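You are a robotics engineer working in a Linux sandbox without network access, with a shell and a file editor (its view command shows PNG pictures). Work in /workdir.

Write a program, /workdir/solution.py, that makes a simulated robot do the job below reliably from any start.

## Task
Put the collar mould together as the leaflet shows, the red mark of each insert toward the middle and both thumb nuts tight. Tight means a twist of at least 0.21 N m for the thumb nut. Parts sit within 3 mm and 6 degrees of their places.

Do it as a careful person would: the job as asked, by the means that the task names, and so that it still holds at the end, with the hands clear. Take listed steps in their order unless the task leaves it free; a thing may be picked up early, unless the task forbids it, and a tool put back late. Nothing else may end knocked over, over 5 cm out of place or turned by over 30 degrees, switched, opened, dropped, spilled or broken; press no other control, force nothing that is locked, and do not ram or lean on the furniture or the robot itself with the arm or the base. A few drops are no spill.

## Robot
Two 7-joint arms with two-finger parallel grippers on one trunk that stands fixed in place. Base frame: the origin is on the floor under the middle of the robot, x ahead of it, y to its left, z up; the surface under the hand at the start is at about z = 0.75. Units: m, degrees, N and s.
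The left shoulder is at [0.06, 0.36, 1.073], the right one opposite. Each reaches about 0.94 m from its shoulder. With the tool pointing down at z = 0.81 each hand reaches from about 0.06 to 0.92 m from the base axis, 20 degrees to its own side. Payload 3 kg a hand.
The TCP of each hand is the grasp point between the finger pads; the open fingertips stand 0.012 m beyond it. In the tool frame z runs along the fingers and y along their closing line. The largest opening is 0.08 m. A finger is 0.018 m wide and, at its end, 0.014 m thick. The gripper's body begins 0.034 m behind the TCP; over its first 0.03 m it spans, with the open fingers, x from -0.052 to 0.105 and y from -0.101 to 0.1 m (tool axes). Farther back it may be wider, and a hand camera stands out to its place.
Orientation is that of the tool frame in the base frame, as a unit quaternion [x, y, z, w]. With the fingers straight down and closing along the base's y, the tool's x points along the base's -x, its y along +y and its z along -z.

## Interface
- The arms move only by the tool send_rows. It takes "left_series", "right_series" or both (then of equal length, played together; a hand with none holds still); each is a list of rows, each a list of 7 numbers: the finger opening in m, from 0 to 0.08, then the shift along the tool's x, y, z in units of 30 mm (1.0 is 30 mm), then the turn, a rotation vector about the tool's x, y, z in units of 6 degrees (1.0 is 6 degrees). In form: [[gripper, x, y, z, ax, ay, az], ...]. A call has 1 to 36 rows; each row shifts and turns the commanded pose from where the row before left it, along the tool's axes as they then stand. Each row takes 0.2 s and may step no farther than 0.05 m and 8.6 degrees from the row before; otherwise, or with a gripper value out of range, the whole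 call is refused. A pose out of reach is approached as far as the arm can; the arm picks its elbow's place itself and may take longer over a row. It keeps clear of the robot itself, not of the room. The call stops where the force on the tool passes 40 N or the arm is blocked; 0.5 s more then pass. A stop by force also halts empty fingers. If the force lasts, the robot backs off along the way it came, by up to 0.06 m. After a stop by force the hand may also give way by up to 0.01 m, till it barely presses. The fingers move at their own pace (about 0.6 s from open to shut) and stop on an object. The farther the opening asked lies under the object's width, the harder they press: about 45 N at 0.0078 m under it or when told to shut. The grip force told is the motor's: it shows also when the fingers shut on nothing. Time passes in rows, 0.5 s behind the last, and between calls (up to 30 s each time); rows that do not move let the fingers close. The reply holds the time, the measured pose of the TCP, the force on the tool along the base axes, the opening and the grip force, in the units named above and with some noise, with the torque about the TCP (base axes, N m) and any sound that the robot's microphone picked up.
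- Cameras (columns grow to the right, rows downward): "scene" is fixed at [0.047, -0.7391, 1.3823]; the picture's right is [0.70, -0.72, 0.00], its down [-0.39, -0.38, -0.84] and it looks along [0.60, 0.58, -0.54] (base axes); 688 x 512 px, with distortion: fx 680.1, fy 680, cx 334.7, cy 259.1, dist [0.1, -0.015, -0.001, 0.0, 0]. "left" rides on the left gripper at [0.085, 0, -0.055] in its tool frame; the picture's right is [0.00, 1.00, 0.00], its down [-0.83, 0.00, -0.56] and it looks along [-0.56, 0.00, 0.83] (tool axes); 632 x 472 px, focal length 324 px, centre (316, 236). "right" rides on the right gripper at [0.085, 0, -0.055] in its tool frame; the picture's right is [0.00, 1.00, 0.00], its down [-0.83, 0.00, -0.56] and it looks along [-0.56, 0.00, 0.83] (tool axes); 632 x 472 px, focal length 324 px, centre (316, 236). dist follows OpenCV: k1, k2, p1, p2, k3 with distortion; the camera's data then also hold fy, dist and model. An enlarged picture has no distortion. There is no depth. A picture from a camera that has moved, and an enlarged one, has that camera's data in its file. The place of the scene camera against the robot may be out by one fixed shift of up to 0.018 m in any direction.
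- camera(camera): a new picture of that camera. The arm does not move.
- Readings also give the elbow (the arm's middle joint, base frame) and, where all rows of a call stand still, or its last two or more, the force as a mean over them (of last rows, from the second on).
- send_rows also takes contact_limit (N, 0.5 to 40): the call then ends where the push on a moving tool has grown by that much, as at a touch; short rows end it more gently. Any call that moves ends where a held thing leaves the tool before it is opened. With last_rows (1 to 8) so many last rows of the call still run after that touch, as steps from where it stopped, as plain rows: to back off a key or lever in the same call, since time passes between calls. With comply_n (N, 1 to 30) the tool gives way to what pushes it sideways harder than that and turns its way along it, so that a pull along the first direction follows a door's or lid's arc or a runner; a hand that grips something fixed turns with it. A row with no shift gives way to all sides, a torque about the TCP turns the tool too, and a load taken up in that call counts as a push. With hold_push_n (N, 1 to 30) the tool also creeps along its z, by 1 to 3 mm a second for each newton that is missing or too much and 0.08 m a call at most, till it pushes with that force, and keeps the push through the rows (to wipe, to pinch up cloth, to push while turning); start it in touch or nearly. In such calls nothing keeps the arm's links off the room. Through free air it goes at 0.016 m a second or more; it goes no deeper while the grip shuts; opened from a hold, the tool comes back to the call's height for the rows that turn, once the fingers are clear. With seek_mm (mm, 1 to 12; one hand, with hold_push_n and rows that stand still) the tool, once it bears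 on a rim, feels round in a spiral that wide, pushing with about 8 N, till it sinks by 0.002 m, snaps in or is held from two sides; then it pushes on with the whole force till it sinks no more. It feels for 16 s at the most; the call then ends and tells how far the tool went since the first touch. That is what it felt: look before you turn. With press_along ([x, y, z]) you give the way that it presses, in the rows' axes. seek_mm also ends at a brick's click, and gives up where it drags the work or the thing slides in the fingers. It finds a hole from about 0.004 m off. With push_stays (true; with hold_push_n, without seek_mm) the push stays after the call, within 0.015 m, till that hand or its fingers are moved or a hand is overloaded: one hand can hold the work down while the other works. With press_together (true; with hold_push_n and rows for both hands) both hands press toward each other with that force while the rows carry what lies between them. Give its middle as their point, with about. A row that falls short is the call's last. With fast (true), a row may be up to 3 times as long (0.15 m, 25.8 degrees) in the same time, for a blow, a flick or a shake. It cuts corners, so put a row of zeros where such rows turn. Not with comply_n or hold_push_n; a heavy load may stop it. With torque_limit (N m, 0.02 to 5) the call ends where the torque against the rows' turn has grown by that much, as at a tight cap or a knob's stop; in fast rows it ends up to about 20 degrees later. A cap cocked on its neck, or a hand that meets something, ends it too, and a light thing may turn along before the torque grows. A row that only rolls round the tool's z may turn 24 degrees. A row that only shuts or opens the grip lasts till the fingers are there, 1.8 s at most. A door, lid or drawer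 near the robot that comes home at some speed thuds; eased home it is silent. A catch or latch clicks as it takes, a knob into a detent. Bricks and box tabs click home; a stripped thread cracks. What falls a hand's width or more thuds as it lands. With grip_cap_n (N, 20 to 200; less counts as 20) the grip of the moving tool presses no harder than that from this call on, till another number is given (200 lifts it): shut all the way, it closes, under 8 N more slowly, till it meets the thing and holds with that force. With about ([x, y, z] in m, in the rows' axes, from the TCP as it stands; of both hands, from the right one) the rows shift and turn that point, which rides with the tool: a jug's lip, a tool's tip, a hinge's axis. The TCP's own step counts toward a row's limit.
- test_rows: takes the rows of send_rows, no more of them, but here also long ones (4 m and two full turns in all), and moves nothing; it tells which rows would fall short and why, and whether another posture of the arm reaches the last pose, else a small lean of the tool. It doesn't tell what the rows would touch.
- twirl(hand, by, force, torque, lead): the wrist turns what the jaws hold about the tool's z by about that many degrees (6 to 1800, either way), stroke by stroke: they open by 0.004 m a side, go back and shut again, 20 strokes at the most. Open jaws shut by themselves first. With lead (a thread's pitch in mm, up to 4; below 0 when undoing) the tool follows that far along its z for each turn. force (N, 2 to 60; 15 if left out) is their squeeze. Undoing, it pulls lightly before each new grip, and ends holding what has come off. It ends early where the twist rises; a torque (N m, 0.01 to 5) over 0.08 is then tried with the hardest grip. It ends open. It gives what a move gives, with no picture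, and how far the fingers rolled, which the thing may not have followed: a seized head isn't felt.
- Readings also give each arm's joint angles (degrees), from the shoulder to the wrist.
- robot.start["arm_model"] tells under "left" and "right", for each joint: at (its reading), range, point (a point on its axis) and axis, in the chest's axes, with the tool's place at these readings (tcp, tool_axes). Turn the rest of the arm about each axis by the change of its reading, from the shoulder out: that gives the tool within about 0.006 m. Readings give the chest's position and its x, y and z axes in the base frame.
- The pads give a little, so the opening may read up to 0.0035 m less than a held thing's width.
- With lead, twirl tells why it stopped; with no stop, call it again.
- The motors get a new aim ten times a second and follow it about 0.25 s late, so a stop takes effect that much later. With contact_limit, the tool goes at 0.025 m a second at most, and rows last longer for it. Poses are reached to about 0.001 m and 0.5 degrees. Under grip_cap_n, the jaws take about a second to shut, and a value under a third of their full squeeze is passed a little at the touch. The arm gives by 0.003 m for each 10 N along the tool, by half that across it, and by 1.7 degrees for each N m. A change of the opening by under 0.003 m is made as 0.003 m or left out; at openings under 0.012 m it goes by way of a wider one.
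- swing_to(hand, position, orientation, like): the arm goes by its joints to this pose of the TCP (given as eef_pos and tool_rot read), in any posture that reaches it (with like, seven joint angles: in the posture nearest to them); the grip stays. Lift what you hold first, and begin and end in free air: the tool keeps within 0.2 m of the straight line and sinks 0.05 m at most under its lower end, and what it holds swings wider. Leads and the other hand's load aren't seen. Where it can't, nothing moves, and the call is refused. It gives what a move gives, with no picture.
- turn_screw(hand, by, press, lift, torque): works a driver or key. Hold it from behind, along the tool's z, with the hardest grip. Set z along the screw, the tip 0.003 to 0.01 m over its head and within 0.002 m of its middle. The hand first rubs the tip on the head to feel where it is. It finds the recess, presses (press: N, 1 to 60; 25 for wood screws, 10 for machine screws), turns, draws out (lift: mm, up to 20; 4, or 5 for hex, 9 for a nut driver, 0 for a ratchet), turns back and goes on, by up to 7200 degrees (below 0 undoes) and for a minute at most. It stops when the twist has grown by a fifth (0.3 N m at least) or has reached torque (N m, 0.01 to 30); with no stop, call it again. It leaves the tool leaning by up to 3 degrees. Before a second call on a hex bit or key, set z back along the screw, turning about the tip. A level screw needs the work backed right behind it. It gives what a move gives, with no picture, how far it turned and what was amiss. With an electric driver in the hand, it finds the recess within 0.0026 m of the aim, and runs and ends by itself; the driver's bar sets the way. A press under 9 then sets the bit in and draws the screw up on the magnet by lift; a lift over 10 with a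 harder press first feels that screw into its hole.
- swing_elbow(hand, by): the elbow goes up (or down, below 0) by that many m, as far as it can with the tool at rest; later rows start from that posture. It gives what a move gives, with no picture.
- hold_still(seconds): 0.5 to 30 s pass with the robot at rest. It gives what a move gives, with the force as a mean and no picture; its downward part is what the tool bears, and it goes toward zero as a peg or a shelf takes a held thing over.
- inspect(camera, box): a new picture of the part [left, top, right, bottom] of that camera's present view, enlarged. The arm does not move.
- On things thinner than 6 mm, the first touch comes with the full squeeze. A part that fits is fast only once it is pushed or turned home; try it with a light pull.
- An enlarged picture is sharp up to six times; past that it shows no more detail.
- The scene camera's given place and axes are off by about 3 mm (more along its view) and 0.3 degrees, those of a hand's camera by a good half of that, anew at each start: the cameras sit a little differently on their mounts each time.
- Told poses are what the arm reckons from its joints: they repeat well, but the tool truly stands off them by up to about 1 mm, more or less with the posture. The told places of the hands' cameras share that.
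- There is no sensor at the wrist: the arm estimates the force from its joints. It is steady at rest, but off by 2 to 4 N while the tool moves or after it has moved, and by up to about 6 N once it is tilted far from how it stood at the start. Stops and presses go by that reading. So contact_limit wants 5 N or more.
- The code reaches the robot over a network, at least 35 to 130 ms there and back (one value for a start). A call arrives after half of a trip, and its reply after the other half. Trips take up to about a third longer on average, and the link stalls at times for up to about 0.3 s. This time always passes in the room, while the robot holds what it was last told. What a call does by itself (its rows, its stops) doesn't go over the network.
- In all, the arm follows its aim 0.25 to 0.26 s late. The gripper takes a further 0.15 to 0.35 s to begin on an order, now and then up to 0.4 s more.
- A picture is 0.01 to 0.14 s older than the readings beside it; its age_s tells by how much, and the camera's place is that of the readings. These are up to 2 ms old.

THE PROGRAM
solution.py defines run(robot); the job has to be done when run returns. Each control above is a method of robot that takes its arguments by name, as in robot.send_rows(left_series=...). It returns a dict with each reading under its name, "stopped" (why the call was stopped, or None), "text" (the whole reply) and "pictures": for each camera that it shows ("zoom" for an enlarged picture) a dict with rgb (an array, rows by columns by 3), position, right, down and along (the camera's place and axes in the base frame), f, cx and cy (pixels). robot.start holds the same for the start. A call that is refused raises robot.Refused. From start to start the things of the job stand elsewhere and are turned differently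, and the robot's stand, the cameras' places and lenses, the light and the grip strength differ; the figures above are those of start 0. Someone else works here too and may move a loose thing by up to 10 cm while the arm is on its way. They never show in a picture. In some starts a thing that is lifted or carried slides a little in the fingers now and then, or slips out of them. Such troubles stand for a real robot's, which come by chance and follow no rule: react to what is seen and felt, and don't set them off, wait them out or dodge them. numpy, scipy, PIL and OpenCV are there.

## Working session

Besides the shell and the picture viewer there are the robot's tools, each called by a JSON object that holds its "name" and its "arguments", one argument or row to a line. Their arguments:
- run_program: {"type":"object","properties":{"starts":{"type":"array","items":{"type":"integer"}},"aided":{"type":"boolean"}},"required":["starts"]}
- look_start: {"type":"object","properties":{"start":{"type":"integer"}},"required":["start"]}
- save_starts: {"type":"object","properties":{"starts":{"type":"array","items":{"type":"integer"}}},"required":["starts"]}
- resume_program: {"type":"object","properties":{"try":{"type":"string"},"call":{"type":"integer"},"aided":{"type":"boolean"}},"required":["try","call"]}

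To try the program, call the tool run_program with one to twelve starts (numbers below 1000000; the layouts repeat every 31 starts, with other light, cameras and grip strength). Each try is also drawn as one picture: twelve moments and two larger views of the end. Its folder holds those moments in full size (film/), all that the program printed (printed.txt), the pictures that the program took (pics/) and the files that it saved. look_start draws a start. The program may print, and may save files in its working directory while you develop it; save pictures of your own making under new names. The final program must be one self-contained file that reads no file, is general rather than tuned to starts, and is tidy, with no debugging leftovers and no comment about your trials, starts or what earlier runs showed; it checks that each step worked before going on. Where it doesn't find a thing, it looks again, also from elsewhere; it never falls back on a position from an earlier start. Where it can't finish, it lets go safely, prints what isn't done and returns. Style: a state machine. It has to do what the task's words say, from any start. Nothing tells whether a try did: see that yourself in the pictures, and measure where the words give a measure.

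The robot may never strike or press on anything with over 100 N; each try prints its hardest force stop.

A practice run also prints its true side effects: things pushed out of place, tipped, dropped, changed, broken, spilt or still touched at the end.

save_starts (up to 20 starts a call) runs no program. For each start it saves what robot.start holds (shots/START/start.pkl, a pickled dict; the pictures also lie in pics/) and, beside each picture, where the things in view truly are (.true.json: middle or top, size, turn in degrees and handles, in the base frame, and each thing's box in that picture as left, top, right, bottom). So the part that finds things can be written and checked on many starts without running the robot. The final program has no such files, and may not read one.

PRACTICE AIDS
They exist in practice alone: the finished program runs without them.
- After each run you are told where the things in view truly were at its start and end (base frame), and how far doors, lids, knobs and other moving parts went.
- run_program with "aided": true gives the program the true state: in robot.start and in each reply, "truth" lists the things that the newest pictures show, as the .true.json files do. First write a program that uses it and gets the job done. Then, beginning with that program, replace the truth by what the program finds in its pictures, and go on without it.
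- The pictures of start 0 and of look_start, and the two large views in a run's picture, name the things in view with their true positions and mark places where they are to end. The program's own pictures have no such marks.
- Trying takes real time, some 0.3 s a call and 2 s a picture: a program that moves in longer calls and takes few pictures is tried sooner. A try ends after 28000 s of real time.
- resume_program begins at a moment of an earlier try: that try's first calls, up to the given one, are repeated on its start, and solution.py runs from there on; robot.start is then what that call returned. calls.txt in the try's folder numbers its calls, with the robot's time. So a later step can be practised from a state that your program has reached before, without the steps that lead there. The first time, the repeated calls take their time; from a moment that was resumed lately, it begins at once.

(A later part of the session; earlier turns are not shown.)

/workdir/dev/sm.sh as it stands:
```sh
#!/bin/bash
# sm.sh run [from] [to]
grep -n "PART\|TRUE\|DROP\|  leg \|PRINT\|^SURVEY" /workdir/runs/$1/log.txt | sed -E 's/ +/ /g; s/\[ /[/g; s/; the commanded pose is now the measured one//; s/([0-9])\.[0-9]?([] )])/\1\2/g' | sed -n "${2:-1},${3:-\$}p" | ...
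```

{"name": "run_program", "arguments": {
  "starts": [221,222,223,224,225,226,227,229],
  "aided": true
}}

```text
start 221: the program ran to its end; ended at 688 s after 582 calls; force stops 0; side effects: none; picture: runs/048_start221/film.png
truly, at the start (base frame, m): mould base middle [0.597, 0.012, 0.785], turned -35.0 degrees; cavity insert middle [0.633, 0.331, 0.763], turned 50.0 degrees; core pin middle [0.701, -0.209, 0.774], turned -102.0 degrees; guide pin middle [0.609, -0.22, 0.77], turned -16.0 degrees; cavity insert middle [0.56, 0.446, 0.763], turned 66.0 degrees; core pin middle [0.693, -0.247, 0.774], turned -102.0 degrees; guide pin middle [0.628, -0.135, 0.77], turned 113.0 degrees; cover plate middle [0.603, 0.224, 0.756], turned -16.0 degrees; sprue bush middle [0.718, -0.15, 0.761], turned 31.0 degrees; thumb nut middle [0.529, -0.14, 0.759], turned -57.0 degrees; thumb nut middle [0.579, -0.365, 0.759], turned 129.0 degrees; pin block middle [0.683, -0.291, 0.758], turned -102.0 degrees; leaflet middle [0.856, -0.064, 0.883], turned -89.0 degrees
truly, at the end (base frame, m): mould base middle [0.597, 0.012, 0.785], turned -35.0 degrees; cavity insert middle [0.568, 0.033, 0.779], turned -35.0 degrees; core pin middle [0.626, -0.009, 0.786], turned -96.0 degrees; guide pin middle [0.536, 0.054, 0.786], turned -6.0 degrees; cavity insert middle [0.627, -0.008, 0.779], turned 145.0 degrees; core pin middle [0.568, 0.033, 0.786], turned 171.0 degrees; guide pin middle [0.657, -0.03, 0.786], turned 138.0 degrees; cover plate middle [0.597, 0.012, 0.798], turned -35.0 degrees; sprue bush middle [0.597, 0.011, 0.804], turned 16.0 degrees; thumb nut middle [0.677, -0.044, 0.82], turned -61.0 degrees; thumb nut middle [0.517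, 0.068, 0.82], turned 143.0 degrees; pin block middle [0.683, -0.291, 0.758], turned -102.0 degrees; leaflet middle [0.856, -0.064, 0.883], turned -89.0 degrees
the cavity insert is in its place
the cavity insert is in its place
DROP core pin mid
carry: slip
the core pin is in its place
lower: the right hand fell short
the core pin is in its place
the guide pin is in its place
the guide pin is in its place
the cover plate is in its place
DROP sprue bush end
carry: slip
no sprue bush is found where a hand can take it
the sprue bush is in its place
the thumb nut is in its place
DROP thumb nut mid
carry: slip
the thumb nut is in its place
the mould is together and both nuts are tight
t=688

start 222: the program ran to its end; ended at 554 s after 470 calls; force stops 0; side effects: none; picture: runs/048_start222/film.png
truly, at the start (base frame, m): mould base middle [0.59, -0.032, 0.785], turned 101.0 degrees; cavity insert middle [0.667, 0.144, 0.763], turned -167.0 degrees; core pin middle [0.627, -0.196, 0.774], turned -85.0 degrees; guide pin middle [0.788, -0.403, 0.77], turned 153.0 degrees; cavity insert middle [0.802, 0.239, 0.763], turned -16.0 degrees; core pin middle [0.63, -0.235, 0.774], turned -85.0 degrees; guide pin middle [0.56, -0.355, 0.77], turned 161.0 degrees; cover plate middle [0.521, 0.241, 0.756], turned -105.0 degrees; sprue bush middle [0.485, -0.451, 0.761], turned 160.0 degrees; thumb nut middle [0.745, -0.318, 0.759], turned -92.0 degrees; thumb nut middle [0.512, -0.332, 0.759], turned 137.0 degrees; pin block middle [0.634, -0.28, 0.758], turned -85.0 degrees
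truly, at the end (base frame, m): mould base middle [0.59, -0.032, 0.785], turned 101.0 degrees; core pin middle [0.597, -0.067, 0.786], turned -79.0 degrees; guide pin middle [0.577, 0.041, 0.787], turned 149.0 degrees; core pin middle [0.584, 0.004, 0.786], turned -79.0 degrees; guide pin middle [0.604, -0.105, 0.787], turned 157.0 degrees; cover plate middle [0.591, -0.032, 0.798], turned -79.0 degrees; sprue bush middle [0.591, -0.032, 0.804], turned -125.0 degrees; thumb nut middle [0.572, 0.065, 0.82], turned -93.0 degrees; thumb nut middle [0.609, -0.128, 0.82], turned 132.0 degrees; pin block middle [0.634, -0.28, 0.758], turned -85.0 degrees
the cavity insert is in its place
carry: the left hand did not get through: stopped in row 3 (left hand): the held thing left the tool; the commanded pose is now the measured one
DROP cavity insert end
lower: slip
the core pin is in its place
the core pin is in its place
the guide pin is in its place
the guide pin is in its place
the cover plate is in its place
DROP sprue bush mid
carry: slip
the sprue bush is not where it was
the sprue bush is in its place
the thumb nut is in its place
carry: the right hand did not get through: stopped in row 4 (right hand): the held thing left the tool; the commanded pose is now the measured one
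carry: the right hand did not get through: stopped in row 4 (right hand): the held thing left the tool; the commanded pose is now the measured one
the thumb nut is in its place
the mould is together and both nuts are tight
t=554

start 223: the program ran to its end; ended at 659 s after 496 calls; force stops 0; side effects: none; picture: runs/048_start223/film.png
truly, at the start (base frame, m): mould base middle [0.743, 0.004, 0.785], turned -90.0 degrees; cavity insert middle [0.61, -0.011, 0.763], turned 177.0 degrees; core pin middle [0.741, -0.16, 0.774], turned -79.0 degrees; guide pin middle [0.798, -0.272, 0.77], turned 45.0 degrees; cavity insert middle [0.711, 0.285, 0.763], turned 118.0 degrees; core pin middle [0.748, -0.199, 0.774], turned -79.0 degrees; guide pin middle [0.79, -0.38, 0.77], turned -113.0 degrees; cover plate middle [0.611, 0.203, 0.756], turned -93.0 degrees; sprue bush middle [0.661, -0.411, 0.761], turned 58.0 degrees; thumb nut middle [0.607, -0.07, 0.759], turned 15.0 degrees; thumb nut middle [0.641, -0.353, 0.759], turned -103.0 degrees; pin block middle [0.757, -0.243, 0.758], turned -79.0 degrees
truly, at the end (base frame, m): mould base middle [0.703, -0.007, 0.785], turned -90.0 degrees; cavity insert middle [0.702, 0.029, 0.779], turned -90.0 degrees; core pin middle [0.702, 0.029, 0.787], turned -75.0 degrees; guide pin middle [0.702, 0.067, 0.786], turned -78.0 degrees; cavity insert middle [0.703, -0.043, 0.779], turned 90.0 degrees; core pin middle [0.703, -0.043, 0.787], turned -81.0 degrees; guide pin middle [0.703, -0.081, 0.786], turned -113.0 degrees; cover plate middle [0.703, -0.007, 0.798], turned -90.0 degrees; sprue bush middle [0.703, -0.008, 0.804], turned 59.0 degrees; thumb nut middle [0.702, 0.091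, 0.82], turned 16.0 degrees; thumb nut middle [0.703, -0.105, 0.82], turned -103.0 degrees; pin block middle [0.757, -0.243, 0.758], turned -79.0 degrees
the cavity insert is in its place
DROP cavity insert end
lower: slip
DROP upright
release: slip
the core pin is in its place
the core pin is in its place
the guide pin is in its place
DROP guide pin mid
carry: slip
the guide pin is in its place
the cover plate is in its place
the sprue bush is in its place
the thumb nut is in its place
the thumb nut is in its place
the mould is together and both nuts are tight
t=658

start 224: the program ran to its end; ended at 1055 s after 776 calls; force stops 0; side effects: none; picture: runs/048_start224/film.png
truly, at the start (base frame, m): mould base middle [0.657, 0.048, 0.785], turned -80.0 degrees; cavity insert middle [0.754, 0.269, 0.763], turned -12.0 degrees; core pin middle [0.632, -0.146, 0.774], turned -88.0 degrees; guide pin middle [0.771, 0.096, 0.77], turned -17.0 degrees; cavity insert middle [0.663, 0.275, 0.763], turned 77.0 degrees; core pin middle [0.633, -0.185, 0.774], turned -88.0 degrees; guide pin middle [0.539, -0.239, 0.77], turned -99.0 degrees; cover plate middle [0.569, 0.308, 0.756], turned 91.0 degrees; sprue bush middle [0.539, -0.022, 0.761], turned 146.0 degrees; thumb nut middle [0.791, -0.208, 0.759], turned 165.0 degrees; thumb nut middle [0.717, -0.328, 0.759], turned -146.0 degrees; pin block middle [0.634, -0.23, 0.758], turned -88.0 degrees; leaflet middle [0.906, 0.061, 0.883], turned -92.0 degrees
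truly, at the end (base frame, m): mould base middle [0.621, 0.057, 0.785], turned -65.0 degrees; core pin middle [0.606, 0.09, 0.786], turned 150.0 degrees; guide pin middle [0.59, 0.124, 0.786], turned -167.0 degrees; cavity insert middle [0.636, 0.025, 0.779], turned 115.0 degrees; core pin middle [0.636, 0.025, 0.786], turned -65.0 degrees; guide pin middle [0.652, -0.01, 0.786], turned -104.0 degrees; cover plate middle [0.621, 0.058, 0.798], turned 115.0 degrees; sprue bush middle [0.621, 0.057, 0.804], turned 152.0 degrees; thumb nut middle [0.662, -0.032, 0.82], turned 175.0 degrees; thumb nut middle [0.58, 0.146, 0.82], turned -110.0 degrees; pin block middle [0.634, -0.23, 0.758], turned -88.0 degrees
the cavity insert is in its place
the cavity insert is in its place
the core pin is in its place
DROP core pin end
carry: slip
lower: the left hand fell short
the core pin is in its place
the guide pin is in its place
DROP guide pin end
carry: slip
the guide pin is in its place
aim: the mould base is not where it was
carry: the left hand did not get through: stopped in row 3 (left hand): the held thing left the tool; the commanded pose is now the measured one
the cover plate is in its place
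no sprue bush is found where a hand can take it
DROP sprue bush mid
lower: slip
the thumb nut is in its place
carry: the right hand did not get through: stopped in row 4 (right hand): the held thing left the tool; the commanded pose is now the measured one
the thumb nut is not where it was
the thumb nut is in its place
the mould is together and both nuts are tight
t=1055

start 225: the program ran to its end; ended at 1864 s after 1206 calls; force stops 4, the hardest at 46 N; side effects: none; picture: runs/048_start225/film.png
truly, at the start (base frame, m): mould base middle [0.745, -0.019, 0.785], turned -163.0 degrees; cavity insert middle [0.752, 0.147, 0.763], turned 174.0 degrees; core pin middle [0.818, -0.245, 0.774], turned -84.0 degrees; guide pin middle [0.647, -0.31, 0.77], turned -71.0 degrees; cavity insert middle [0.821, 0.367, 0.763], turned -131.0 degrees; core pin middle [0.822, -0.284, 0.774], turned -84.0 degrees; guide pin middle [0.746, -0.32, 0.77], turned 62.0 degrees; cover plate middle [0.654, 0.237, 0.756], turned -94.0 degrees; sprue bush middle [0.807, -0.171, 0.761], turned 30.0 degrees; thumb nut middle [0.754, -0.174, 0.759], turned 23.0 degrees; thumb nut middle [0.68, -0.232, 0.759], turned -18.0 degrees; pin block middle [0.827, -0.329, 0.758], turned -84.0 degrees
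truly, at the end (base frame, m): mould base middle [0.71, -0.03, 0.785], turned -110.0 degrees; cavity insert middle [0.698, -0.064, 0.779], turned 70.0 degrees; core pin middle [0.698, -0.063, 0.786], turned -80.0 degrees; guide pin middle [0.647, -0.31, 0.77], turned -71.0 degrees; cavity insert middle [0.722, 0.004, 0.779], turned -109.0 degrees; core pin middle [0.693, -0.188, 0.77], turned -84.0 degrees; guide pin middle [0.746, -0.32, 0.77], turned 62.0 degrees; cover plate middle [0.654, 0.237, 0.756], turned -94.0 degrees; sprue bush middle [0.807, -0.171, 0.761], turned 30.0 degrees; thumb nut middle [0.754, -0.174, 0.759], turned 23.0 degrees; thumb nut middle [0.68, -0.232, 0.759], turned -18.0 degrees; pin block middle [0.826, -0.329, 0.758], turned -84.0 degrees
the cavity insert is not where it was
the cavity insert is in its place
the cavity insert is in its place
DROP upright
release: slip
the core pin is in its place
no core pin is found where a hand can take it
grasp: the fingers did not take the core pin
grasp: the fingers did not take the core pin
no core pin is found where a hand can take it
no core pin is found where a hand can take it
not done: placing a core pin, placing a guide pin, placing a guide pin, placing a cover plate, placing a sprue bush, placing a thumb nut, placing a thumb nut, tightening a thumb nut, tightening a thumb nut
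t=1864

start 226: the program ran to its end; ended at 1403 s after 992 calls; force stops 0; side effects: none; picture: runs/048_start226/film.png
truly, at the start (base frame, m): mould base middle [0.708, 0.093, 0.785], turned -70.0 degrees; cavity insert middle [0.68, 0.306, 0.763], turned -5.0 degrees; core pin middle [0.68, -0.068, 0.774], turned -94.0 degrees; guide pin middle [0.751, -0.222, 0.77], turned 77.0 degrees; cavity insert middle [0.708, 0.437, 0.763], turned -87.0 degrees; core pin middle [0.677, -0.107, 0.774], turned -94.0 degrees; guide pin middle [0.535, -0.065, 0.77], turned -148.0 degrees; cover plate middle [0.555, 0.403, 0.756], turned -90.0 degrees; sprue bush middle [0.777, -0.181, 0.761], turned 133.0 degrees; thumb nut middle [0.572, 0.162, 0.759], turned 100.0 degrees; thumb nut middle [0.589, -0.106, 0.759], turned 5.0 degrees; pin block middle [0.674, -0.152, 0.758], turned -94.0 degrees; leaflet middle [0.909, 0.12, 0.883], turned -90.0 degrees
truly, at the end (base frame, m): mould base middle [0.682, 0.094, 0.785], turned -70.0 degrees; core pin middle [0.669, 0.128, 0.786], turned -88.0 degrees; guide pin middle [0.657, 0.164, 0.786], turned 83.0 degrees; cavity insert middle [0.694, 0.061, 0.779], turned 110.0 degrees; core pin middle [0.694, 0.06, 0.786], turned -85.0 degrees; guide pin middle [0.707, 0.025, 0.786], turned -143.0 degrees; cover plate middle [0.682, 0.094, 0.798], turned -70.0 degrees; sprue bush middle [0.682, 0.094, 0.804], turned 142.0 degrees; thumb nut middle [0.648, 0.186, 0.82], turned 91.0 degrees; thumb nut middle [0.715, 0.002, 0.82], turned 10.0 degrees; pin block middle [0.674, -0.152, 0.758], turned -94.0 degrees
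the cavity insert is in its place
the cavity insert is in its place
DROP upright
release: slip
the core pin is in its place
no core pin is found where a hand can take it
DROP core pin mid
lower: slip
the guide pin is in its place
the guide pin is in its place
the cover plate is in its place
the sprue bush is not where it was
the sprue bush is in its place
DROP thumb nut mid
lower: slip
the thumb nut is in its place
the mould is together and both nuts are tight
t=1403

start 227: the program ran to its end; ended at 741 s after 577 calls; force stops 0; side effects: none; picture: runs/048_start227/film.png
truly, at the start (base frame, m): mould base middle [0.798, 0.057, 0.785], turned -84.0 degrees; cavity insert middle [0.832, 0.324, 0.763], turned -14.0 degrees; core pin middle [0.805, -0.135, 0.774], turned -85.0 degrees; guide pin middle [0.834, -0.092, 0.77], turned -63.0 degrees; cavity insert middle [0.95, 0.415, 0.763], turned 99.0 degrees; core pin middle [0.809, -0.174, 0.774], turned -85.0 degrees; guide pin middle [0.746, -0.353, 0.77], turned -150.0 degrees; cover plate middle [0.646, 0.269, 0.756], turned 88.0 degrees; sprue bush middle [0.637, -0.256, 0.761], turned -168.0 degrees; thumb nut middle [0.664, 0.057, 0.759], turned 128.0 degrees; thumb nut middle [0.655, -0.181, 0.759], turned 85.0 degrees; pin block middle [0.813, -0.219, 0.758], turned -85.0 degrees
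truly, at the end (base frame, m): mould base middle [0.716, -0.021, 0.785], turned -113.0 degrees; core pin middle [0.73, 0.012, 0.786], turned -83.0 degrees; guide pin middle [0.687, -0.089, 0.787], turned -41.0 degrees; core pin middle [0.702, -0.054, 0.786], turned -79.0 degrees; guide pin middle [0.745, 0.047, 0.787], turned -131.0 degrees; cover plate middle [0.716, -0.02, 0.798], turned 67.0 degrees; sprue bush middle [0.717, -0.02, 0.804], turned -172.0 degrees; thumb nut middle [0.754, 0.069, 0.82], turned 120.0 degrees; thumb nut middle [0.677, -0.111, 0.82], turned 102.0 degrees; pin block middle [0.813, -0.219, 0.758], turned -85.0 degrees
the cavity insert is in its place
the cavity insert is in its place
the core pin is in its place
DROP core pin mid
lower: slip
carry: the right hand did not get through: stopped in row 7 (right hand): the held thing left the tool; the commanded pose is now the measured one
the guide pin is in its place
the guide pin is in its place
carry: the left hand did not get through: stopped in row 3 (left hand): the held thing left the tool; the commanded pose is now the measured one
the cover plate is in its place
DROP sprue bush mid
carry: slip
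the sprue bush is in its place
carry: the right hand did not get through: stopped in row 4 (right hand): the held thing left the tool; the commanded pose is now the measured one
the thumb nut is in its place
the thumb nut is in its place
the mould is together and both nuts are tight
t=741

start 229: the program ran to its end; ended at 338 s after 291 calls; force stops 0; side effects: none; picture: runs/048_start229/film.png
truly, at the start (base frame, m): mould base middle [0.66, 0.171, 0.785], turned 168.0 degrees; cavity insert middle [0.739, 0.302, 0.763], turned 155.0 degrees; core pin middle [0.673, -0.013, 0.774], turned -82.0 degrees; guide pin middle [0.53, -0.137, 0.77], turned 67.0 degrees; cavity insert middle [0.756, 0.379, 0.763], turned 178.0 degrees; core pin middle [0.678, -0.051, 0.774], turned -82.0 degrees; guide pin middle [0.563, 0.049, 0.77], turned -89.0 degrees; cover plate middle [0.567, 0.45, 0.756], turned -96.0 degrees; sprue bush middle [0.797, -0.149, 0.761], turned 13.0 degrees; thumb nut middle [0.643, 0.042, 0.759], turned -160.0 degrees; thumb nut middle [0.581, -0.268, 0.759], turned -144.0 degrees; pin block middle [0.684, -0.096, 0.758], turned -82.0 degrees; leaflet middle [0.909, 0.12, 0.883], turned -90.0 degrees
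truly, at the end (base frame, m): mould base middle [0.66, 0.171, 0.785], turned 168.0 degrees; core pin middle [0.695, 0.163, 0.786], turned -87.0 degrees; guide pin middle [0.588, 0.187, 0.786], turned 67.0 degrees; core pin middle [0.625, 0.178, 0.786], turned -87.0 degrees; guide pin middle [0.732, 0.155, 0.786], turned -86.0 degrees; cover plate middle [0.66, 0.17, 0.798], turned -12.0 degrees; sprue bush middle [0.66, 0.171, 0.804], turned 16.0 degrees; thumb nut middle [0.756, 0.151, 0.82], turned -158.0 degrees; thumb nut middle [0.564, 0.192, 0.82], turned -141.0 degrees; pin block middle [0.684, -0.096, 0.758], turned -82.0 degrees
the cavity insert is in its place
the cavity insert is in its place
the core pin is in its place
the core pin is in its place
the guide pin is in its place
DROP guide pin end
lower: slip
the cover plate is in its place
the sprue bush is in its place
the thumb nut is in its place
the thumb nut is in its place
the mould is together and both nuts are tight
t=338
```

```bash
cd /workdir; wc -l src/*.py; dev/sm.sh 048_start225 | head -150
```

```text
    73 src/a_head.py
   111 src/b_shape.py
   204 src/c_models.py
   217 src/d_view.py
   357 src/e_search.py
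    90 src/f_room.py
   392 src/g_plan.py
   162 src/h_hand.py
   587 src/j_job.py
  2193 total
1:SURVEY t=0 call None
14: leg cavity insert left cost 4 grasp (752 146 28 y-66 t0) goal (738 251 0 y135 t0) table
41: leg mould base left cost 4 grasp (837 7 48 y-163 t29) goal (723 76 0 y56 t0) table
58:SURVEY t=71 call 48
74: leg mould base right cost 0 grasp (661 -10 46 y54 t0) goal (707 -37 0 y71 t0) table
90:SURVEY t=121 call 77
106: leg cavity insert left cost 0 grasp (739 253 28 y-43 t0) goal (697 -64 16 y70 t0) seat
111:PRINT the cavity insert is not where it was
118: PART case 0 cavity insert None at [739 253 12] in base [276 68 12] truth off [59 -32 0] tilt 0
120:SURVEY t=164 call 110
135: leg cavity insert left cost 0 grasp (799 220 28 y-48 t0) goal (697 -64 16 y70 t0) seat
169:PRINT the cavity insert is in its place
171: leg cavity insert left cost 0 grasp (823 366 28 y-131 t0) goal (723 3 16 y-110 t0) seat
207:PRINT the cavity insert is in its place
212: leg core pin right cost 0 grasp (820 -284 44 y65 t0) goal (697 -64 16 y99 t0) seat
239:DROP upright
240:PRINT release: slip
242:SURVEY t=267 call 200
259: TRUE core pin [818 -245 24] in base [-166 -174 24 ] tilt 0
260: TRUE core pin [693 -188 20] in base [-154 -37 20 ] tilt 0
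281: PART case 1 core pin None at [716 31 34] in base [60 14 34] truth off [-23 -219 -14] tilt 0
290: PART case 2 core pin None at [692 -187 20] in base [-154 -36 20] truth off [0 -0 -0] tilt 0
298: PART case 3 core pin None at [675 -52 34] in base [-32 25 34] truth off [17 -136 -14] tilt 0
306: PART case 4 core pin None at [746 -4 34] in base [36 -25 34] truth off [-53 -183 -14] tilt 0
314: PART case 5 core pin None at [698 8 46] in base [31 24 46] truth off [-5 -196 -26] tilt 0
322: PART case 6 core pin None at [709 -30 48 ] in base [-0 0 48 ] truth off [-16 -158 -28 ] tilt 0
332: PART case 7 core pin None at [931 184 21] in base [276 -135 21] truth off [-238 -372 -1] tilt 0
340: PART case 8 core pin None at [696 81 34] in base [100 50 34] truth off [-3 -269 -14] tilt 0
350: PART case 9 core pin None at [806 -229 21] in base [-155 -158 21] truth off [11 -15 2] tilt 0
359: PART case 10 core pin None at [940 45 46] in base [148 -191 46] truth off [-122 -290 -22] tilt 0
367: PART case 11 core pin None at [660 363 4] in base [352 180 4] truth off [32 -551 15] tilt 0
377: PART case 12 core pin None at [925 -209 46] in base [-96 -263 46] truth off [-107 -35 -22] tilt 0
385: PART case 13 core pin None at [593 -354 4] in base [-345 0 4] truth off [100 166 15] tilt 0
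395: PART case 14 core pin None at [935 204 4] in base [296 -132 4] truth off [-242 -392 15] tilt 0
404: PART case 15 core pin tilt 91 bearing -91 at [597 409 1 ] in base [375 255 1 ] truth off [96 -597 19 ] tilt 0
409: leg core pin right cost 0 grasp (817 -245 44 y65 t0) goal (697 -63 16 y100 t0) seat
443:PRINT the core pin is in its place
447: leg core pin left cost 60 grasp (597 409 17 y60 t0) goal (632 410 1 y-91 t88) table
458:SURVEY t=642 call 460
476: TRUE core pin [698 -63 36] in base [-35 0 36 ] tilt 0
477: TRUE core pin [693 -188 20] in base [-154 -37 20 ] tilt 0
493: PART case 16 core pin None at [597 410 0] in base [373 258 0] truth off [101 -473 35] tilt 0
503: PART case 17 core pin None at [692 -187 20] in base [-154 -37 20] truth off [0 -0 -0] tilt 0
512: PART case 18 core pin None at [594 428 4] in base [389 267 4] truth off [103 -491 31] tilt 0
520: PART case 19 core pin None at [660 361 4] in base [349 182 4] truth off [37 -424 31] tilt 0
529: PART case 20 core pin None at [632 410 6 ] in base [385 225 6 ] truth off [65 -473 30 ] tilt 0
536: PART case 21 core pin tilt 75 bearing -114 at [922 167 9 ] in base [257 -130 9 ] truth off [-224 -230 27 ] tilt 0
540:PRINT no core pin is found where a hand can take it
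541:SURVEY t=790 call 563
569: TRUE core pin [698 -63 36] in base [-35 0 36 ] tilt 0
570: TRUE core pin [693 -188 20] in base [-154 -37 20 ] tilt 0
587: PART case 22 core pin None at [922 167 9 ] in base [257 -131 9 ] truth off [-224 -230 27 ] tilt 0
599: PART case 23 core pin None at [692 -187 20] in base [-154 -37 20] truth off [0 -0 -0] tilt 0
610: PART case 24 core pin None at [658 360 4] in base [347 183 4] truth off [40 -423 31] tilt 0
618: PART case 25 core pin None at [632 410 6 ] in base [385 224 6 ] truth off [65 -473 30 ] tilt 0
625: PART case 26 core pin tilt 86 bearing -93 at [597 415 1] in base [379 259 1] truth off [100 -478 34] tilt 0
628: leg core pin left cost 61 grasp (597 415 18 y60 t0) goal (618 401 0 y-92 t86) table
638:SURVEY t=1003 call 682
667: TRUE core pin [698 -63 36] in base [-35 0 36 ] tilt 0
668: TRUE core pin [693 -188 20] in base [-155 -37 20 ] tilt 0
685: PART case 27 core pin tilt 96 bearing -89 at [596 411 3] in base [374 258 3] truth off [101 -474 32] tilt 0
688: leg core pin left cost 6 grasp (596 411 13 y90 t0) goal (768 332 4 y-90 t83) table
699:PRINT grasp: the fingers did not take the core pin
703:SURVEY t=1133 call 751
732: TRUE core pin [698 -63 36] in base [-35 0 36 ] tilt 0
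733: TRUE core pin [693 -188 20] in base [-154 -37 20 ] tilt 0
750: PART case 28 core pin tilt 96 bearing -89 at [596 410 4] in base [373 258 4] truth off [101 -473 31] tilt 0
753: leg core pin left cost 6 grasp (596 396 13 y-89 t0) goal (768 332 8 y-90 t83) table
763:PRINT grasp: the fingers did not take the core pin
767:SURVEY t=1256 call 819
796: TRUE core pin [698 -63 36] in base [-35 0 36 ] tilt 0
797: TRUE core pin [693 -188 20] in base [-154 -37 20 ] tilt 0
814: PART case 29 core pin None at [597 413 4] in base [376 258 4] truth off [100 -476 31] tilt 0
825: PART case 30 core pin None at [692 -187 20] in base [-154 -37 20] truth off [0 -0 -0] tilt 0
836: PART case 31 core pin None at [658 364 4] in base [351 184 4] truth off [40 -427 31] tilt 0
844: PART case 32 core pin None at [594 429 4] in base [390 266 4] truth off [103 -492 31] tilt 0
851: PART case 33 core pin None at [618 401 6 ] in base [373 234 6 ] truth off [80 -464 30 ] tilt 0
860: PART case 34 core pin None at [716 29 34] in base [57 14 34] truth off [-18 -92 1] tilt 0
870: PART case 35 core pin None at [806 -232 21] in base [-157 -160 21] truth off [-113 44 -1] tilt 0
880: PART case 36 core pin tilt 75 bearing -116 at [921 167 9] in base [257 -130 9] truth off [-223 -230 26] tilt 0
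884:PRINT no core pin is found where a hand can take it
885:SURVEY t=1482 call 969
913: TRUE core pin [698 -63 36] in base [-35 0 36 ] tilt 0
914: TRUE core pin [693 -188 20] in base [-154 -37 20 ] tilt 0
932: PART case 37 core pin None at [921 167 9] in base [256 -131 9] truth off [-223 -230 26] tilt 0
940: PART case 38 core pin None at [594 428 4] in base [390 264 4] truth off [103 -491 31] tilt 0
950: PART case 39 core pin None at [692 -187 20] in base [-155 -37 20] truth off [0 -0 -0] tilt 0
960: PART case 40 core pin None at [658 363 4] in base [350 182 4] truth off [40 -426 31] tilt 0
968: PART case 41 core pin None at [618 401 6 ] in base [373 233 6 ] truth off [80 -464 30 ] tilt 0
978: PART case 42 core pin None at [716 29 34] in base [56 13 34] truth off [-18 -92 1] tilt 0
986: PART case 43 core pin tilt 90 bearing 87 at [923 164 7] in base [254 -134 7] truth off [-225 -227 28] tilt 0
990:PRINT no core pin is found where a hand can take it
991:SURVEY t=1688 call 1103
1019: TRUE core pin [698 -63 36] in base [-35 0 36 ] tilt 0
1020: TRUE core pin [693 -188 20] in base [-154 -37 20 ] tilt 0
1040: PART case 44 core pin None at [923 164 7] in base [255 -134 7] truth off [-225 -227 28] tilt 0
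1049: PART case 45 core pin None at [594 428 4] in base [390 265 4] truth off [103 -491 31] tilt 0
1056: PART case 46 core pin None at [595 403 4] in base [367 255 4] truth off [102 -466 31] tilt 0
1067: PART case 47 core pin tilt 0 bearing -0 at [693 -187 20] in base [-154 -38 20] truth off [-0 -0 -0] tilt 0
1070: leg core pin right cost 0 grasp (693 -187 40 y59 t0) goal (722 4 16 y10 t0) seat
1074:PRINT not done: placing a core pin, placing a guide pin, placing a guide pin, placing a cover plate, placing a sprue bush, placing a thumb nut, p
```

```bash
cd /workdir; cat src/e_search.py
```

```text
# ---------------------------------------------------------------- finding things

def cells_between(low, high, size):
    xs, ys = (np.arange(a, b, size) for a, b in zip(low, high))
    return np.stack(np.meshgrid(xs, ys, [0.0], indexing="ij"), -1)[:, :, 0]


CELL = 2.5
CORNER = np.array([150.0, -700.0])
CELLS = cells_between(CORNER, (1100, 700), CELL)
REACH = 950.0           # x beyond which no hand gets hold of anything


class Search:
    """Looks for things, cell by cell, in pictures taken from high above the table."""

    def __init__(self, views, cells=CELLS):
        self.views, self.cells = views, cells
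        self.cell = span(cells[0, 0], cells[0, 1])
        self.free = [~view.mask(view.cover, grown=5) for view in views]
        self.things = []
        self.bounds = np.array([cells[0, 0], cells[-1, -1]])

    def keep_to_table(self):
        """Narrows the search to the top of the table on which the things found so far stand."""
        layers = [sample(np.dstack([view.tints["table"] & free, free]).astype(np.float32), view.project(self.cells))
                  for view, free in zip(self.views, self.free)]
        plain, seen = np.moveaxis(sum(layers), 2, 0)
        taken = Relief(self.things).height(self.cells, 8) > 0
        top = cv2.erode(((plain > 0.75 * np.maximum(seen, 0.5)) | taken).astype(np.uint8), np.ones((9, 9)))
        patches = cv2.connectedComponents(top)[1]
        cells = self.cells[patches == patches[taken].max()]
        self.bounds = np.array([cells.min(0) - 12, cells.max(0) + 12])

    def peaks(self, values, count, apart):
        """The highest cells of a map, with their values."""
        values = values * ((self.cells >= self.bounds[0]) & (self.cells <= self.bounds[1])).all(2)
        for _ in range(count):
            cell = np.unravel_index(values.argmax(), values.shape)
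            yield cell, values[cell]
            values[np.linalg.norm(self.cells - self.cells[cell], axis=2) < max(20, apart)] = 0

    def note(self, thing):
        self.things.append(thing)
        for view, free in zip(self.views, self.free):
            covered = view.mask(thing.shape, thing.pose, grown=2)
            free &= ~(covered & ~view.tints["black"] if thing.kind is BLOCK else covered)

    def chart(self, kind, levels):
        """These levels from above: the direction of their edges in two layers, and the kind's tint in a third."""
        total, seen = 0.0, 0.0
        for (view, free), z in itertools.product(zip(self.views, self.free), levels):
            pixels = view.project(self.cells + UP * z)
            layers = sample(np.dstack([view.rgb, view.tints[kind.tint]]).astype(np.float32), pixels)
            valid = sample(free.astype(np.float32), pixels) > 0.9
            tone = np.log(layers[..., :3] + 20)
            dx, dy = cv2.Sobel(tone, -1, 0, 1, scale=1 / 8), cv2.Sobel(tone, -1, 1, 0, scale=1 / 8)
            energy = (dx * dx + dy * dy).sum(2) + 0.04 ** 2
            edges = np.dstack([(dx * dx - dy * dy).sum(2), (2 * dx * dy).sum(2)]) / energy[..., None]
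            edges *= cv2.erode(valid.astype(np.float32), np.ones((3, 3)))[..., None]
            total, seen = total + np.dstack([edges, (layers[..., 3] - 0.5) * valid]), seen + valid
        return (total / np.maximum(seen, len(levels))[..., None]).astype(np.float32)

    def likeness(self, kind):
        """For each cell, how well the kind's top face matches there, and at which yaw."""
        radius = np.linalg.norm(kind.face, axis=1).max()
        small = radius < 10
        half = int(radius / self.cell) + (6 if small else 2)
        levels = (5, 20, 36) if small and not kind.period else (kind.top,)
        chart = np.pad(self.chart(kind, levels), ((half, half), (half, half), (0, 0)))
        on_top = np.abs(kind.shape.points[:, 2] - kind.top) < 0.5
        yaws = [0] if small or not kind.period else np.arange(0, kind.period, 500 / (half * self.cell))
        maps = []
        for yaw in yaws:
            pattern = np.zeros((2 * half + 1, 2 * half + 1, 3), np.float32)
            face = np.zeros(pattern.shape[:2], np.uint8)
            outline = apply(at(yaw=yaw), lifted(kind.face, 0))[:, 1::-1] / self.cell + half
            cv2.fillConvexPoly(face, np.round(outline).astype(np.int32), 1)
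            if small:
                around = 1 - cv2.dilate(face, np.ones((7, 7), np.uint8))
                pattern[..., 2] = face / face.sum() - around / around.sum()
            else:
                pattern[..., 2] = face / face.sum() * (0.1 if kind.tint == "steel" else 0.6)
                cells = np.round(apply(at(yaw=yaw), kind.shape.points[on_top]) / self.cell).astype(int) + half
                x, y, _ = apply(at(yaw=yaw), kind.shape.tangents[on_top]).T
                normals = np.column_stack([y * y - x * x, -2 * x * y, 0 * x])
                np.add.at(pattern, (cells[:, 0], cells[:, 1]), normals / len(x))
            maps.append(cv2.matchTemplate(chart, pattern, cv2.TM_CCORR))
        return np.max(maps, 0), np.array(yaws)[np.argmax(maps, 0)]

    def tinted(self, kind, pose):
        """The share of the top face that has the kind's tint."""
        points = apply(pose, lifted(np.vstack([kind.face * share for share in (0.6, 0.75, 0.9)]), kind.top))
        hits = [sample(np.dstack([view.tints[kind.tint] & free, free]).astype(np.float32), view.project(points))
                for view, free in zip(self.views, self.free)]
        tinted, seen = np.vstack(hits).sum(0)
        return tinted / max(seen, len(points) / 2)

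    def settle(self, kind, shape, guess):
        """Fits a shape near a guess. Returns the pose and the share of its edges found."""
        shape = among(shape, guess, self.things)
        view = max(self.views, key=lambda v: len(v.edges(shape, guess)[0]) / v.pixel_size(guess[:3, 3]))
        if kind is LEAFLET:
            guesses = [guess @ at(*PRINTED_BUSH, 0, yaw) @ at(*np.negative(PRINTED_BUSH)) for yaw in range(-24, 25, 3)]
            guess = max(guesses, key=lambda pose: view.edginess(*view.edges(shape, pose)[1:])[0].sum())
        pose = shifted_best([view], shape, turned(guess, small_turns(kind, 1)), grid(2 if kind is CORE_PIN else 5, 1))
        pose, share = fit(self.views, shape, pose, resting(kind), 3)
        pose = at(*pose[:2, 3], guess[2, 3], yaw_of(pose))
        return toward_mark(self.views, pose)[0] if kind is INSERT else pose, share

    def guesses(self, kind, count, wary):
        """Likely poses for upright things of a kind.

        A core pin is too faint to stand out by itself. A shadow looks like a guide pin, so a wary search asks more.
        """
        if kind is CORE_PIN:
            return
        likeness, yaws = self.likeness(kind)
        offset = at(yaw=-90) @ at(*np.negative(PRINTED_BUSH)) if kind is LEAFLET else np.eye(4)
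        for cell, value in self.peaks(likeness, count + (6 if kind is LEAFLET else 3), np.ptp(kind.face[:, 1])):
            if value > (0.65 if wary and kind is GUIDE_PIN else 0.3):
                yield at(*self.cells[cell], yaws[cell]) @ offset, value

    def leads(self, kind, floor, where):
        """Points among these cells at which a part may lie anyhow on that floor, each with its likeness."""
        level = floor + min(kind.width / 2, kind.top * 0.7)

        def matching(face, period):
            outline = replace(kind, shape=Shape().loop(face, level, 1), face=face, top=level, period=period)
            return self.likeness(outline)[0]

        if kind in PINS:
            short, endless = (matching(rectangle(length, kind.width - 5), 180) for length in (38, 100))
            likeness = 1.5 * (short - endless)
        else:
            likeness = matching(kind.face, 180) if kind is PLATE else matching(ring(0.47 * kind.width), 0)
        peaks = self.peaks(likeness * where, 4, kind.width)
        return [(value, self.cells[cell] + UP * level) for cell, value in peaks if value > 0.15]

    def find(self, kind, count, shape, earlier=(), phantoms=(), wary=False):
        """Finds up to that many upright things of a kind, trying their earlier poses too."""
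        found = []
        for guess, likeness in [*self.guesses(kind, count, wary), *((pose, 0.5) for pose in earlier)] if count else ():
            if kind is BASE and earlier and guess[:3, 0] @ earlier[0][:3, 0] < 0:
                guess = guess @ at(yaw=180)
            pose, share = self.settle(kind, shape, guess)
            if any(span(phantom.place, pose[:3, 3]) < 25 for phantom in of_kind(phantoms, kind)):
                continue
            if share > kind.doubt and (kind in (LEAFLET, CORE_PIN) or self.tinted(kind, pose) > 0.6):
                found.append((share + likeness, Thing(kind, pose, shape)))
        for _, thing in sorted(found, key=lambda entry: -entry[0]):
            same = of_kind(self.things, kind)
            if len(same) < count and all(span(thing.place, other.place) > kind.width for other in same):
                self.note(thing)


def free_holes(things):
    """The poses of core pins in those holes of the pin block in which no other thing stands."""
    poses = [block.pose @ at(x, 0, 4) for block in of_kind(things, BLOCK) for x in CORE_HOLES]
    return [pose for pose in poses if all(span(pose[:3, 3], thing.place) > 12 for thing in things)]


def resting(kind):
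    """How far a fit may shift and turn a thing that stands on the table."""
    return 2, 2, 0.6, 0.1, 0.1, 3 if kind.period else 0


def small_turns(kind, count):
    """Turns about the vertical that move a thing's rim by a few millimetres each."""
    step = 150 / np.linalg.norm(kind.face, axis=1).max()
    return [UP * step * k for k in range(-count, count + 1)] if kind.period and kind is not LEAFLET else [UP * 0]


def leads(search, things, kind):
    """Likely points for a part that the search has missed, each with its likeness."""
    cells = cells_between(search.bounds[0, :2], np.minimum(search.bounds[1, :2], REACH), 1.25)
    heights = Relief(things).height(cells, 1)
    table, tops = Search(search.views, cells), Search(search.views, cells)
    for thing in things:
        table.note(thing)
    found = table.leads(kind, 0, True)
    if kind in PINS:
        upright = search.peaks(search.likeness(replace(kind, tint="dim"))[0], 2, kind.width)
        found += [(value - 0.25, search.cells[cell] + kind.middle) for cell, value in upright]
    for floor in FLOORS[1:]:
        where = np.abs(heights - floor) < 1.5
        found += tops.leads(kind, floor, where) if where.any() else []
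    return found


def locate(views, thing, others):
    """The pose of a thing that is about where it was, and the share of its edges found."""
    kind, shape = thing.kind, among(thing.shape, thing.pose, others)
    if not thing.toppled:
        pose = shifted_best(views[:1], shape, turned(thing.pose, small_turns(kind, 2)), grid(7, 0.7))
        return fit(views, shape, pose, resting(kind) if tilt_of(thing.pose) < 1 else (2, 2, 1, 1, 1, 3), 2)
    poses = turned(thing.pose, np.arange(-6, 7, 1.5)[:, None] * UP, kind.middle)
    pose = shifted_best(views[-1:], shape, poses, grid(6, 0.3), sharp=kind in PINS)
    return fit(views, shape, pose, (1, 1, 0.5, 1, 1, 2), 0.8 if kind in PINS else 1.5)


def attitudes(kind, leaning):
    """Groups of rotations in which a part can rest on a flat floor or, if leaning, against something."""
    if kind is PLATE:
        slopes = itertools.product((0, 8, -8, 16, -16), (0, 15, -15, 30, -30, 45, -45)) if leaning else [(0, 0)]
        return [[turn(UP * yaw) @ turn([0, pitch, 0]) @ turn([roll, 0, 0]) for yaw in np.arange(0, 180, 2.5)]
                for pitch, roll in slopes]
    groups = []
    for tilt in range(0, kind.tilts[-1] + 1, 15) if leaning else kind.tilts:
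        count = max(1, round(np.sin(np.radians(tilt)) * (48 if kind in PINS else 30)))
        groups.append([turn(UP * 360 * step / count) @ turn([0, tilt, 0]) @ turn(UP * spin)
                       for step in range(count) for spin in range(0, kind.period or 1, 10)])
    return groups


def rough_poses(view, kind, point, floors, radius):
    """The poses near a point at which a part's edges and tint meet a picture best, by attitude and by floor."""
    reach, pad, options = int(radius / view.pixel_size(point) / 2), 200, []
    layers = np.array([*view.edge_layers(12), view.tints[kind.tint]], np.float32)[:, ::2, ::2]
    windows = np.lib.stride_tricks.sliding_window_view(np.pad(layers, ((0, 0), (pad, pad), (pad, pad))),
                                                       (2 * reach + 1,) * 2, (1, 2))
    middle = view.project(point)
    for group in attitudes(kind, floors[-1] > 0):
        best = {}
        for rotation in group:
            pose = frame(point - rotation @ kind.middle, rotation)
            _, pixels, normals = view.edges(kind.shape, pose, covered=False)
            every = len(pixels) // 70 + 1
            layer = np.round(np.arctan2(normals[::every, 1], normals[::every, 0]) * 12 / np.pi).astype(int) % 12
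            offsets = np.vstack([pixels[::every] - middle, 0.8 * (pixels[::2 * every] - middle)])
            layer = np.append(layer, np.full(len(offsets) - len(layer), 12))
            for floor in floors if len(layer) > 20 else ():
                level = floor + apply(grounded(kind, rotation), kind.middle)[2]
                scale = (view.eye[2] - point[2]) / (view.eye[2] - level)
                u, v = np.clip(np.round((middle + scale * offsets) / 2).astype(int) + pad - reach,
                               0, np.array(windows.shape[2:0:-1]) - 1).T
                merits = windows[layer, v, u].mean(0)
                if merits.max() > best.get(floor, [0])[0]:
                    shift = 2 * (np.array(np.unravel_index(merits.argmax(), merits.shape))[::-1] - reach)
                    place = view.on_level(middle + shift, level)
                    best[floor] = merits.max(), frame(place - rotation @ kind.middle, rotation)
        options += best.values()
    return [pose for _, pose in sorted(options, key=lambda option: -option[0])[:20]]


def rough_pin_poses(views, kind, point, floors, radius):
    """The poses near a point at which a pin meets, in every picture, a bar of its length that is shaded lengthwise."""
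    levels = np.arange(floors[0] + kind.width / 2, floors[-1] + 22, 2.5)
    places = ((point * [1, 1, 0] + grid(radius, 1.5))[:, None] + UP * levels[:, None]).reshape(-1, 3)
    rotations = sum(attitudes(kind, floors[-1] > 0), [])
    merits = np.full((len(rotations), len(places)), np.inf, np.float32)
    for view in views:
        width, pixels = int(0.8 * kind.width / view.pixel_size(point)), view.project(places)
        layers = [cv2.blur(layer + view.tints[kind.tint] / 2, (width, width)) for layer in view.edge_layers(24)]
        for row, rotation in zip(merits, rotations):
            du, dv = view.project(point + rotation[:, 2]) - view.project(point)
            layer = layers[round(np.arctan2(du, -dv) * 24 / np.pi) % 24]
            shifts = [np.float32([[1, 0, way * du], [0, 1, way * dv]]) for way in (-26, -15, -5, 5, 15, 26)]
            bar = sum(weight * cv2.warpAffine(layer, shift, layer.shape[::-1])
                      for shift, weight in zip(shifts, (-1, 1, 1, 1, 1, -1)))
            np.minimum(row, sample(bar.astype(np.float32), pixels), out=row)
    for row, rotation in zip(merits, rotations):
        lowest = apply(grounded(kind, rotation), kind.middle)[2]
        row[(places[:, 2] < floors[0] + lowest - 2) | (places[:, 2] > floors[-1] + lowest + 3)] = 0
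    for _ in range(16):
        row, column = np.unravel_index(merits.argmax(), merits.shape)
        yield frame(places[column] - rotations[row] @ kind.middle, rotations[row])
        alike = np.abs(np.array(rotations)[:, :, 2] @ rotations[row][:, 2]) > 0.98
        merits[np.ix_(alike, np.linalg.norm(places - places[column], axis=1) < 7)] = 0


def fitted_poses(views, kind, point, others):
    """Poses in which a part may lie near a point."""
    radius, reach = (60, 16) if kind is PLATE else (29, 3)
    heights = np.minimum(Relief(others).height(point + grid(radius + 10, CELL), 0), FLOORS[-1])
    floors = [floor for floor in PERCHES if heights.min() - 15 < floor <= heights.max() + reach * heights.any()]
    slack = 4 * (floors[-1] > 0)
    leeway = (2, 2, 0.6 + slack / 3, 2 + slack, 2 + slack, 6)
    for pose in free_holes(others) if kind is CORE_PIN else ():
        if span(pose[:3, 3], point) < radius:
            yield locate(views, Thing(kind, pose, kind.shape), others)[0]
    if kind in PINS:
        for pose in rough_pin_poses(views[::3], kind, point, floors, radius):
            shape, across = among(kind.shape, pose, others), pose[:3, :3].T
            poses = turned(pose, grid(5, 5) @ across, kind.middle)
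            pose = shifted_best(views[1:3], shape, poses, grid(3.6, 0.6) @ across, sharp=True)
            pose = fit(views, shape, pose, leeway, 1.2)[0]
            pose = shifted_best(views[1:3], shape, [pose], np.arange(-9, 9.1, 0.5)[:, None] * pose[:3, 2])
            yield fit(views, among(kind.shape, pose, others), pose, leeway, 1.5)[0]
        return
    for pose in rough_poses(views[0], kind, point, floors, radius):
        shape, sight = among(kind.shape, pose, others), unit(apply(pose, kind.middle) - views[0].eye)
        pose = shifted_best(views[-1:], shape, [pose], np.arange(-slack, slack + 1)[:, None] * sight)
        yield fit(views, shape, fit(views, shape, pose, leeway, 3)[0], leeway, 2)[0]


def locate_part(views, kind, point, others):
    """The pose of a part that lies anyhow near a point; None if there is none.

    The views are a whole and an enlarged one from one place, then an enlarged and a whole one from another.
    """
    relief, best, best_merit = Relief(others), None, 0.0
    for pose in fitted_poses(views, kind, point, others):
        middle, foot = apply(pose, kind.middle), apply(pose, kind.shape.corners())[:, 2].min()
        borne = -4 < foot < relief.height(apply(pose, kind.shape.points), 1).max() + 4
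        shares = [agreement(view, among(kind.shape, pose, others), pose) for view in views]
        share = min(np.mean(shares[:2]), np.mean(shares[-2:]))
        needed = {CORE_PIN: 0.42, GUIDE_PIN: 0.48, PLATE: 0.5}.get(kind, 0.58)
        if share < needed or not borne or middle[2] < relief.height(middle, 0) - 8:
            continue
        overlap = np.mean([tint_overlap(view, kind, pose, others) for view in views[::3]])
        merit, plausible = share + overlap / 2 + 0.04 * (settled(kind, pose) is not pose), overlap > 0.5
        if kind is CORE_PIN:    # it takes on the colour of what it mirrors, but is never black like a guide pin
            plausible = share > 0.6 or (plausible and min(gleam(view, pose) for view in views[1:3]) > 0.15)
            plausible &= any(view.tints["black"][view.mask(kind.shape, pose)].mean() < 0.8 for view in views[::3])
        if plausible and merit > best_merit:
            best, best_merit = pose, merit
    return best


def gleam(view, pose):
    """By how much a core pin at this pose is brighter along its back than along its sides, as polished steel is."""
    middle, axis = apply(pose, CORE_PIN.middle), pose[:3, 2]
    across = np.linspace(-3.8, 3.8, 13)[:, None] * unit(np.cross(axis, middle - view.eye))
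    points = middle + np.linspace(-15, 15, 16)[:, None, None] * axis + across
    tones = np.log(sample(view.rgb, view.project(points)).mean(-1) + 10)
    return np.percentile(tones - np.linspace(tones[:, 0], tones[:, -1], 13).T, 30, axis=0).max()


def tint_overlap(view, kind, pose, others):
    """How well a part at this pose covers the pixels around it that have its tint and belong to nothing else."""
    tinted, own = view.tints[kind.tint], view.mask(kind.shape, pose)
    known = np.any([view.mask(other.shape, other.pose, 1) for other in others], 0)
    stray = tinted & ~known & view.mask(kind.shape, pose, 14) & (kind.tint != "steel")
    return (own & tinted).sum() / max(1, (own | stray).sum())


def locate_held(views, kind, hold):
    """The pose, in the tool's frame, of a thing between the fingers, or None if it cannot be made out."""
    tool = views[0].tool
    axes, leeway = tool[:3, :3], np.array([2, 0.4, 1, 0.7, 3, 1.0 if kind.period else 0])
    best, best_share = fit(views, kind.shape, tool @ hold, leeway, 3, axes)
    best_merit = best_share + 0.06
    slides = grid(16, 1)[:, [0, 2, 1]] @ axes.T
    spins = small_turns(kind, 4) if kind is INSERT else [UP * 0]
    swings = [axes[:, 1] * angle for angle in range(-30, 31, 2 if kind is PLATE else 5)]
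    for turns, doubt in ((spins, 0.8), (swings, 0.7)):
        if best_share < doubt:
            pose = shifted_best(views[-1:], kind.shape, turned(tool @ hold, turns), slides)
            for _ in range(3):
                pose, share = fit(views, kind.shape, pose, leeway * (3, 1, 6, 1, 2, 3), 2, axes)
            merit = share - 0.008 * tilt_of(inverse(tool @ hold) @ pose)
            if merit > best_merit:
                best, best_share, best_merit = pose, share, merit
    return inverse(tool) @ best if best_share > 0.7 * kind.doubt + 0.05 else None
```

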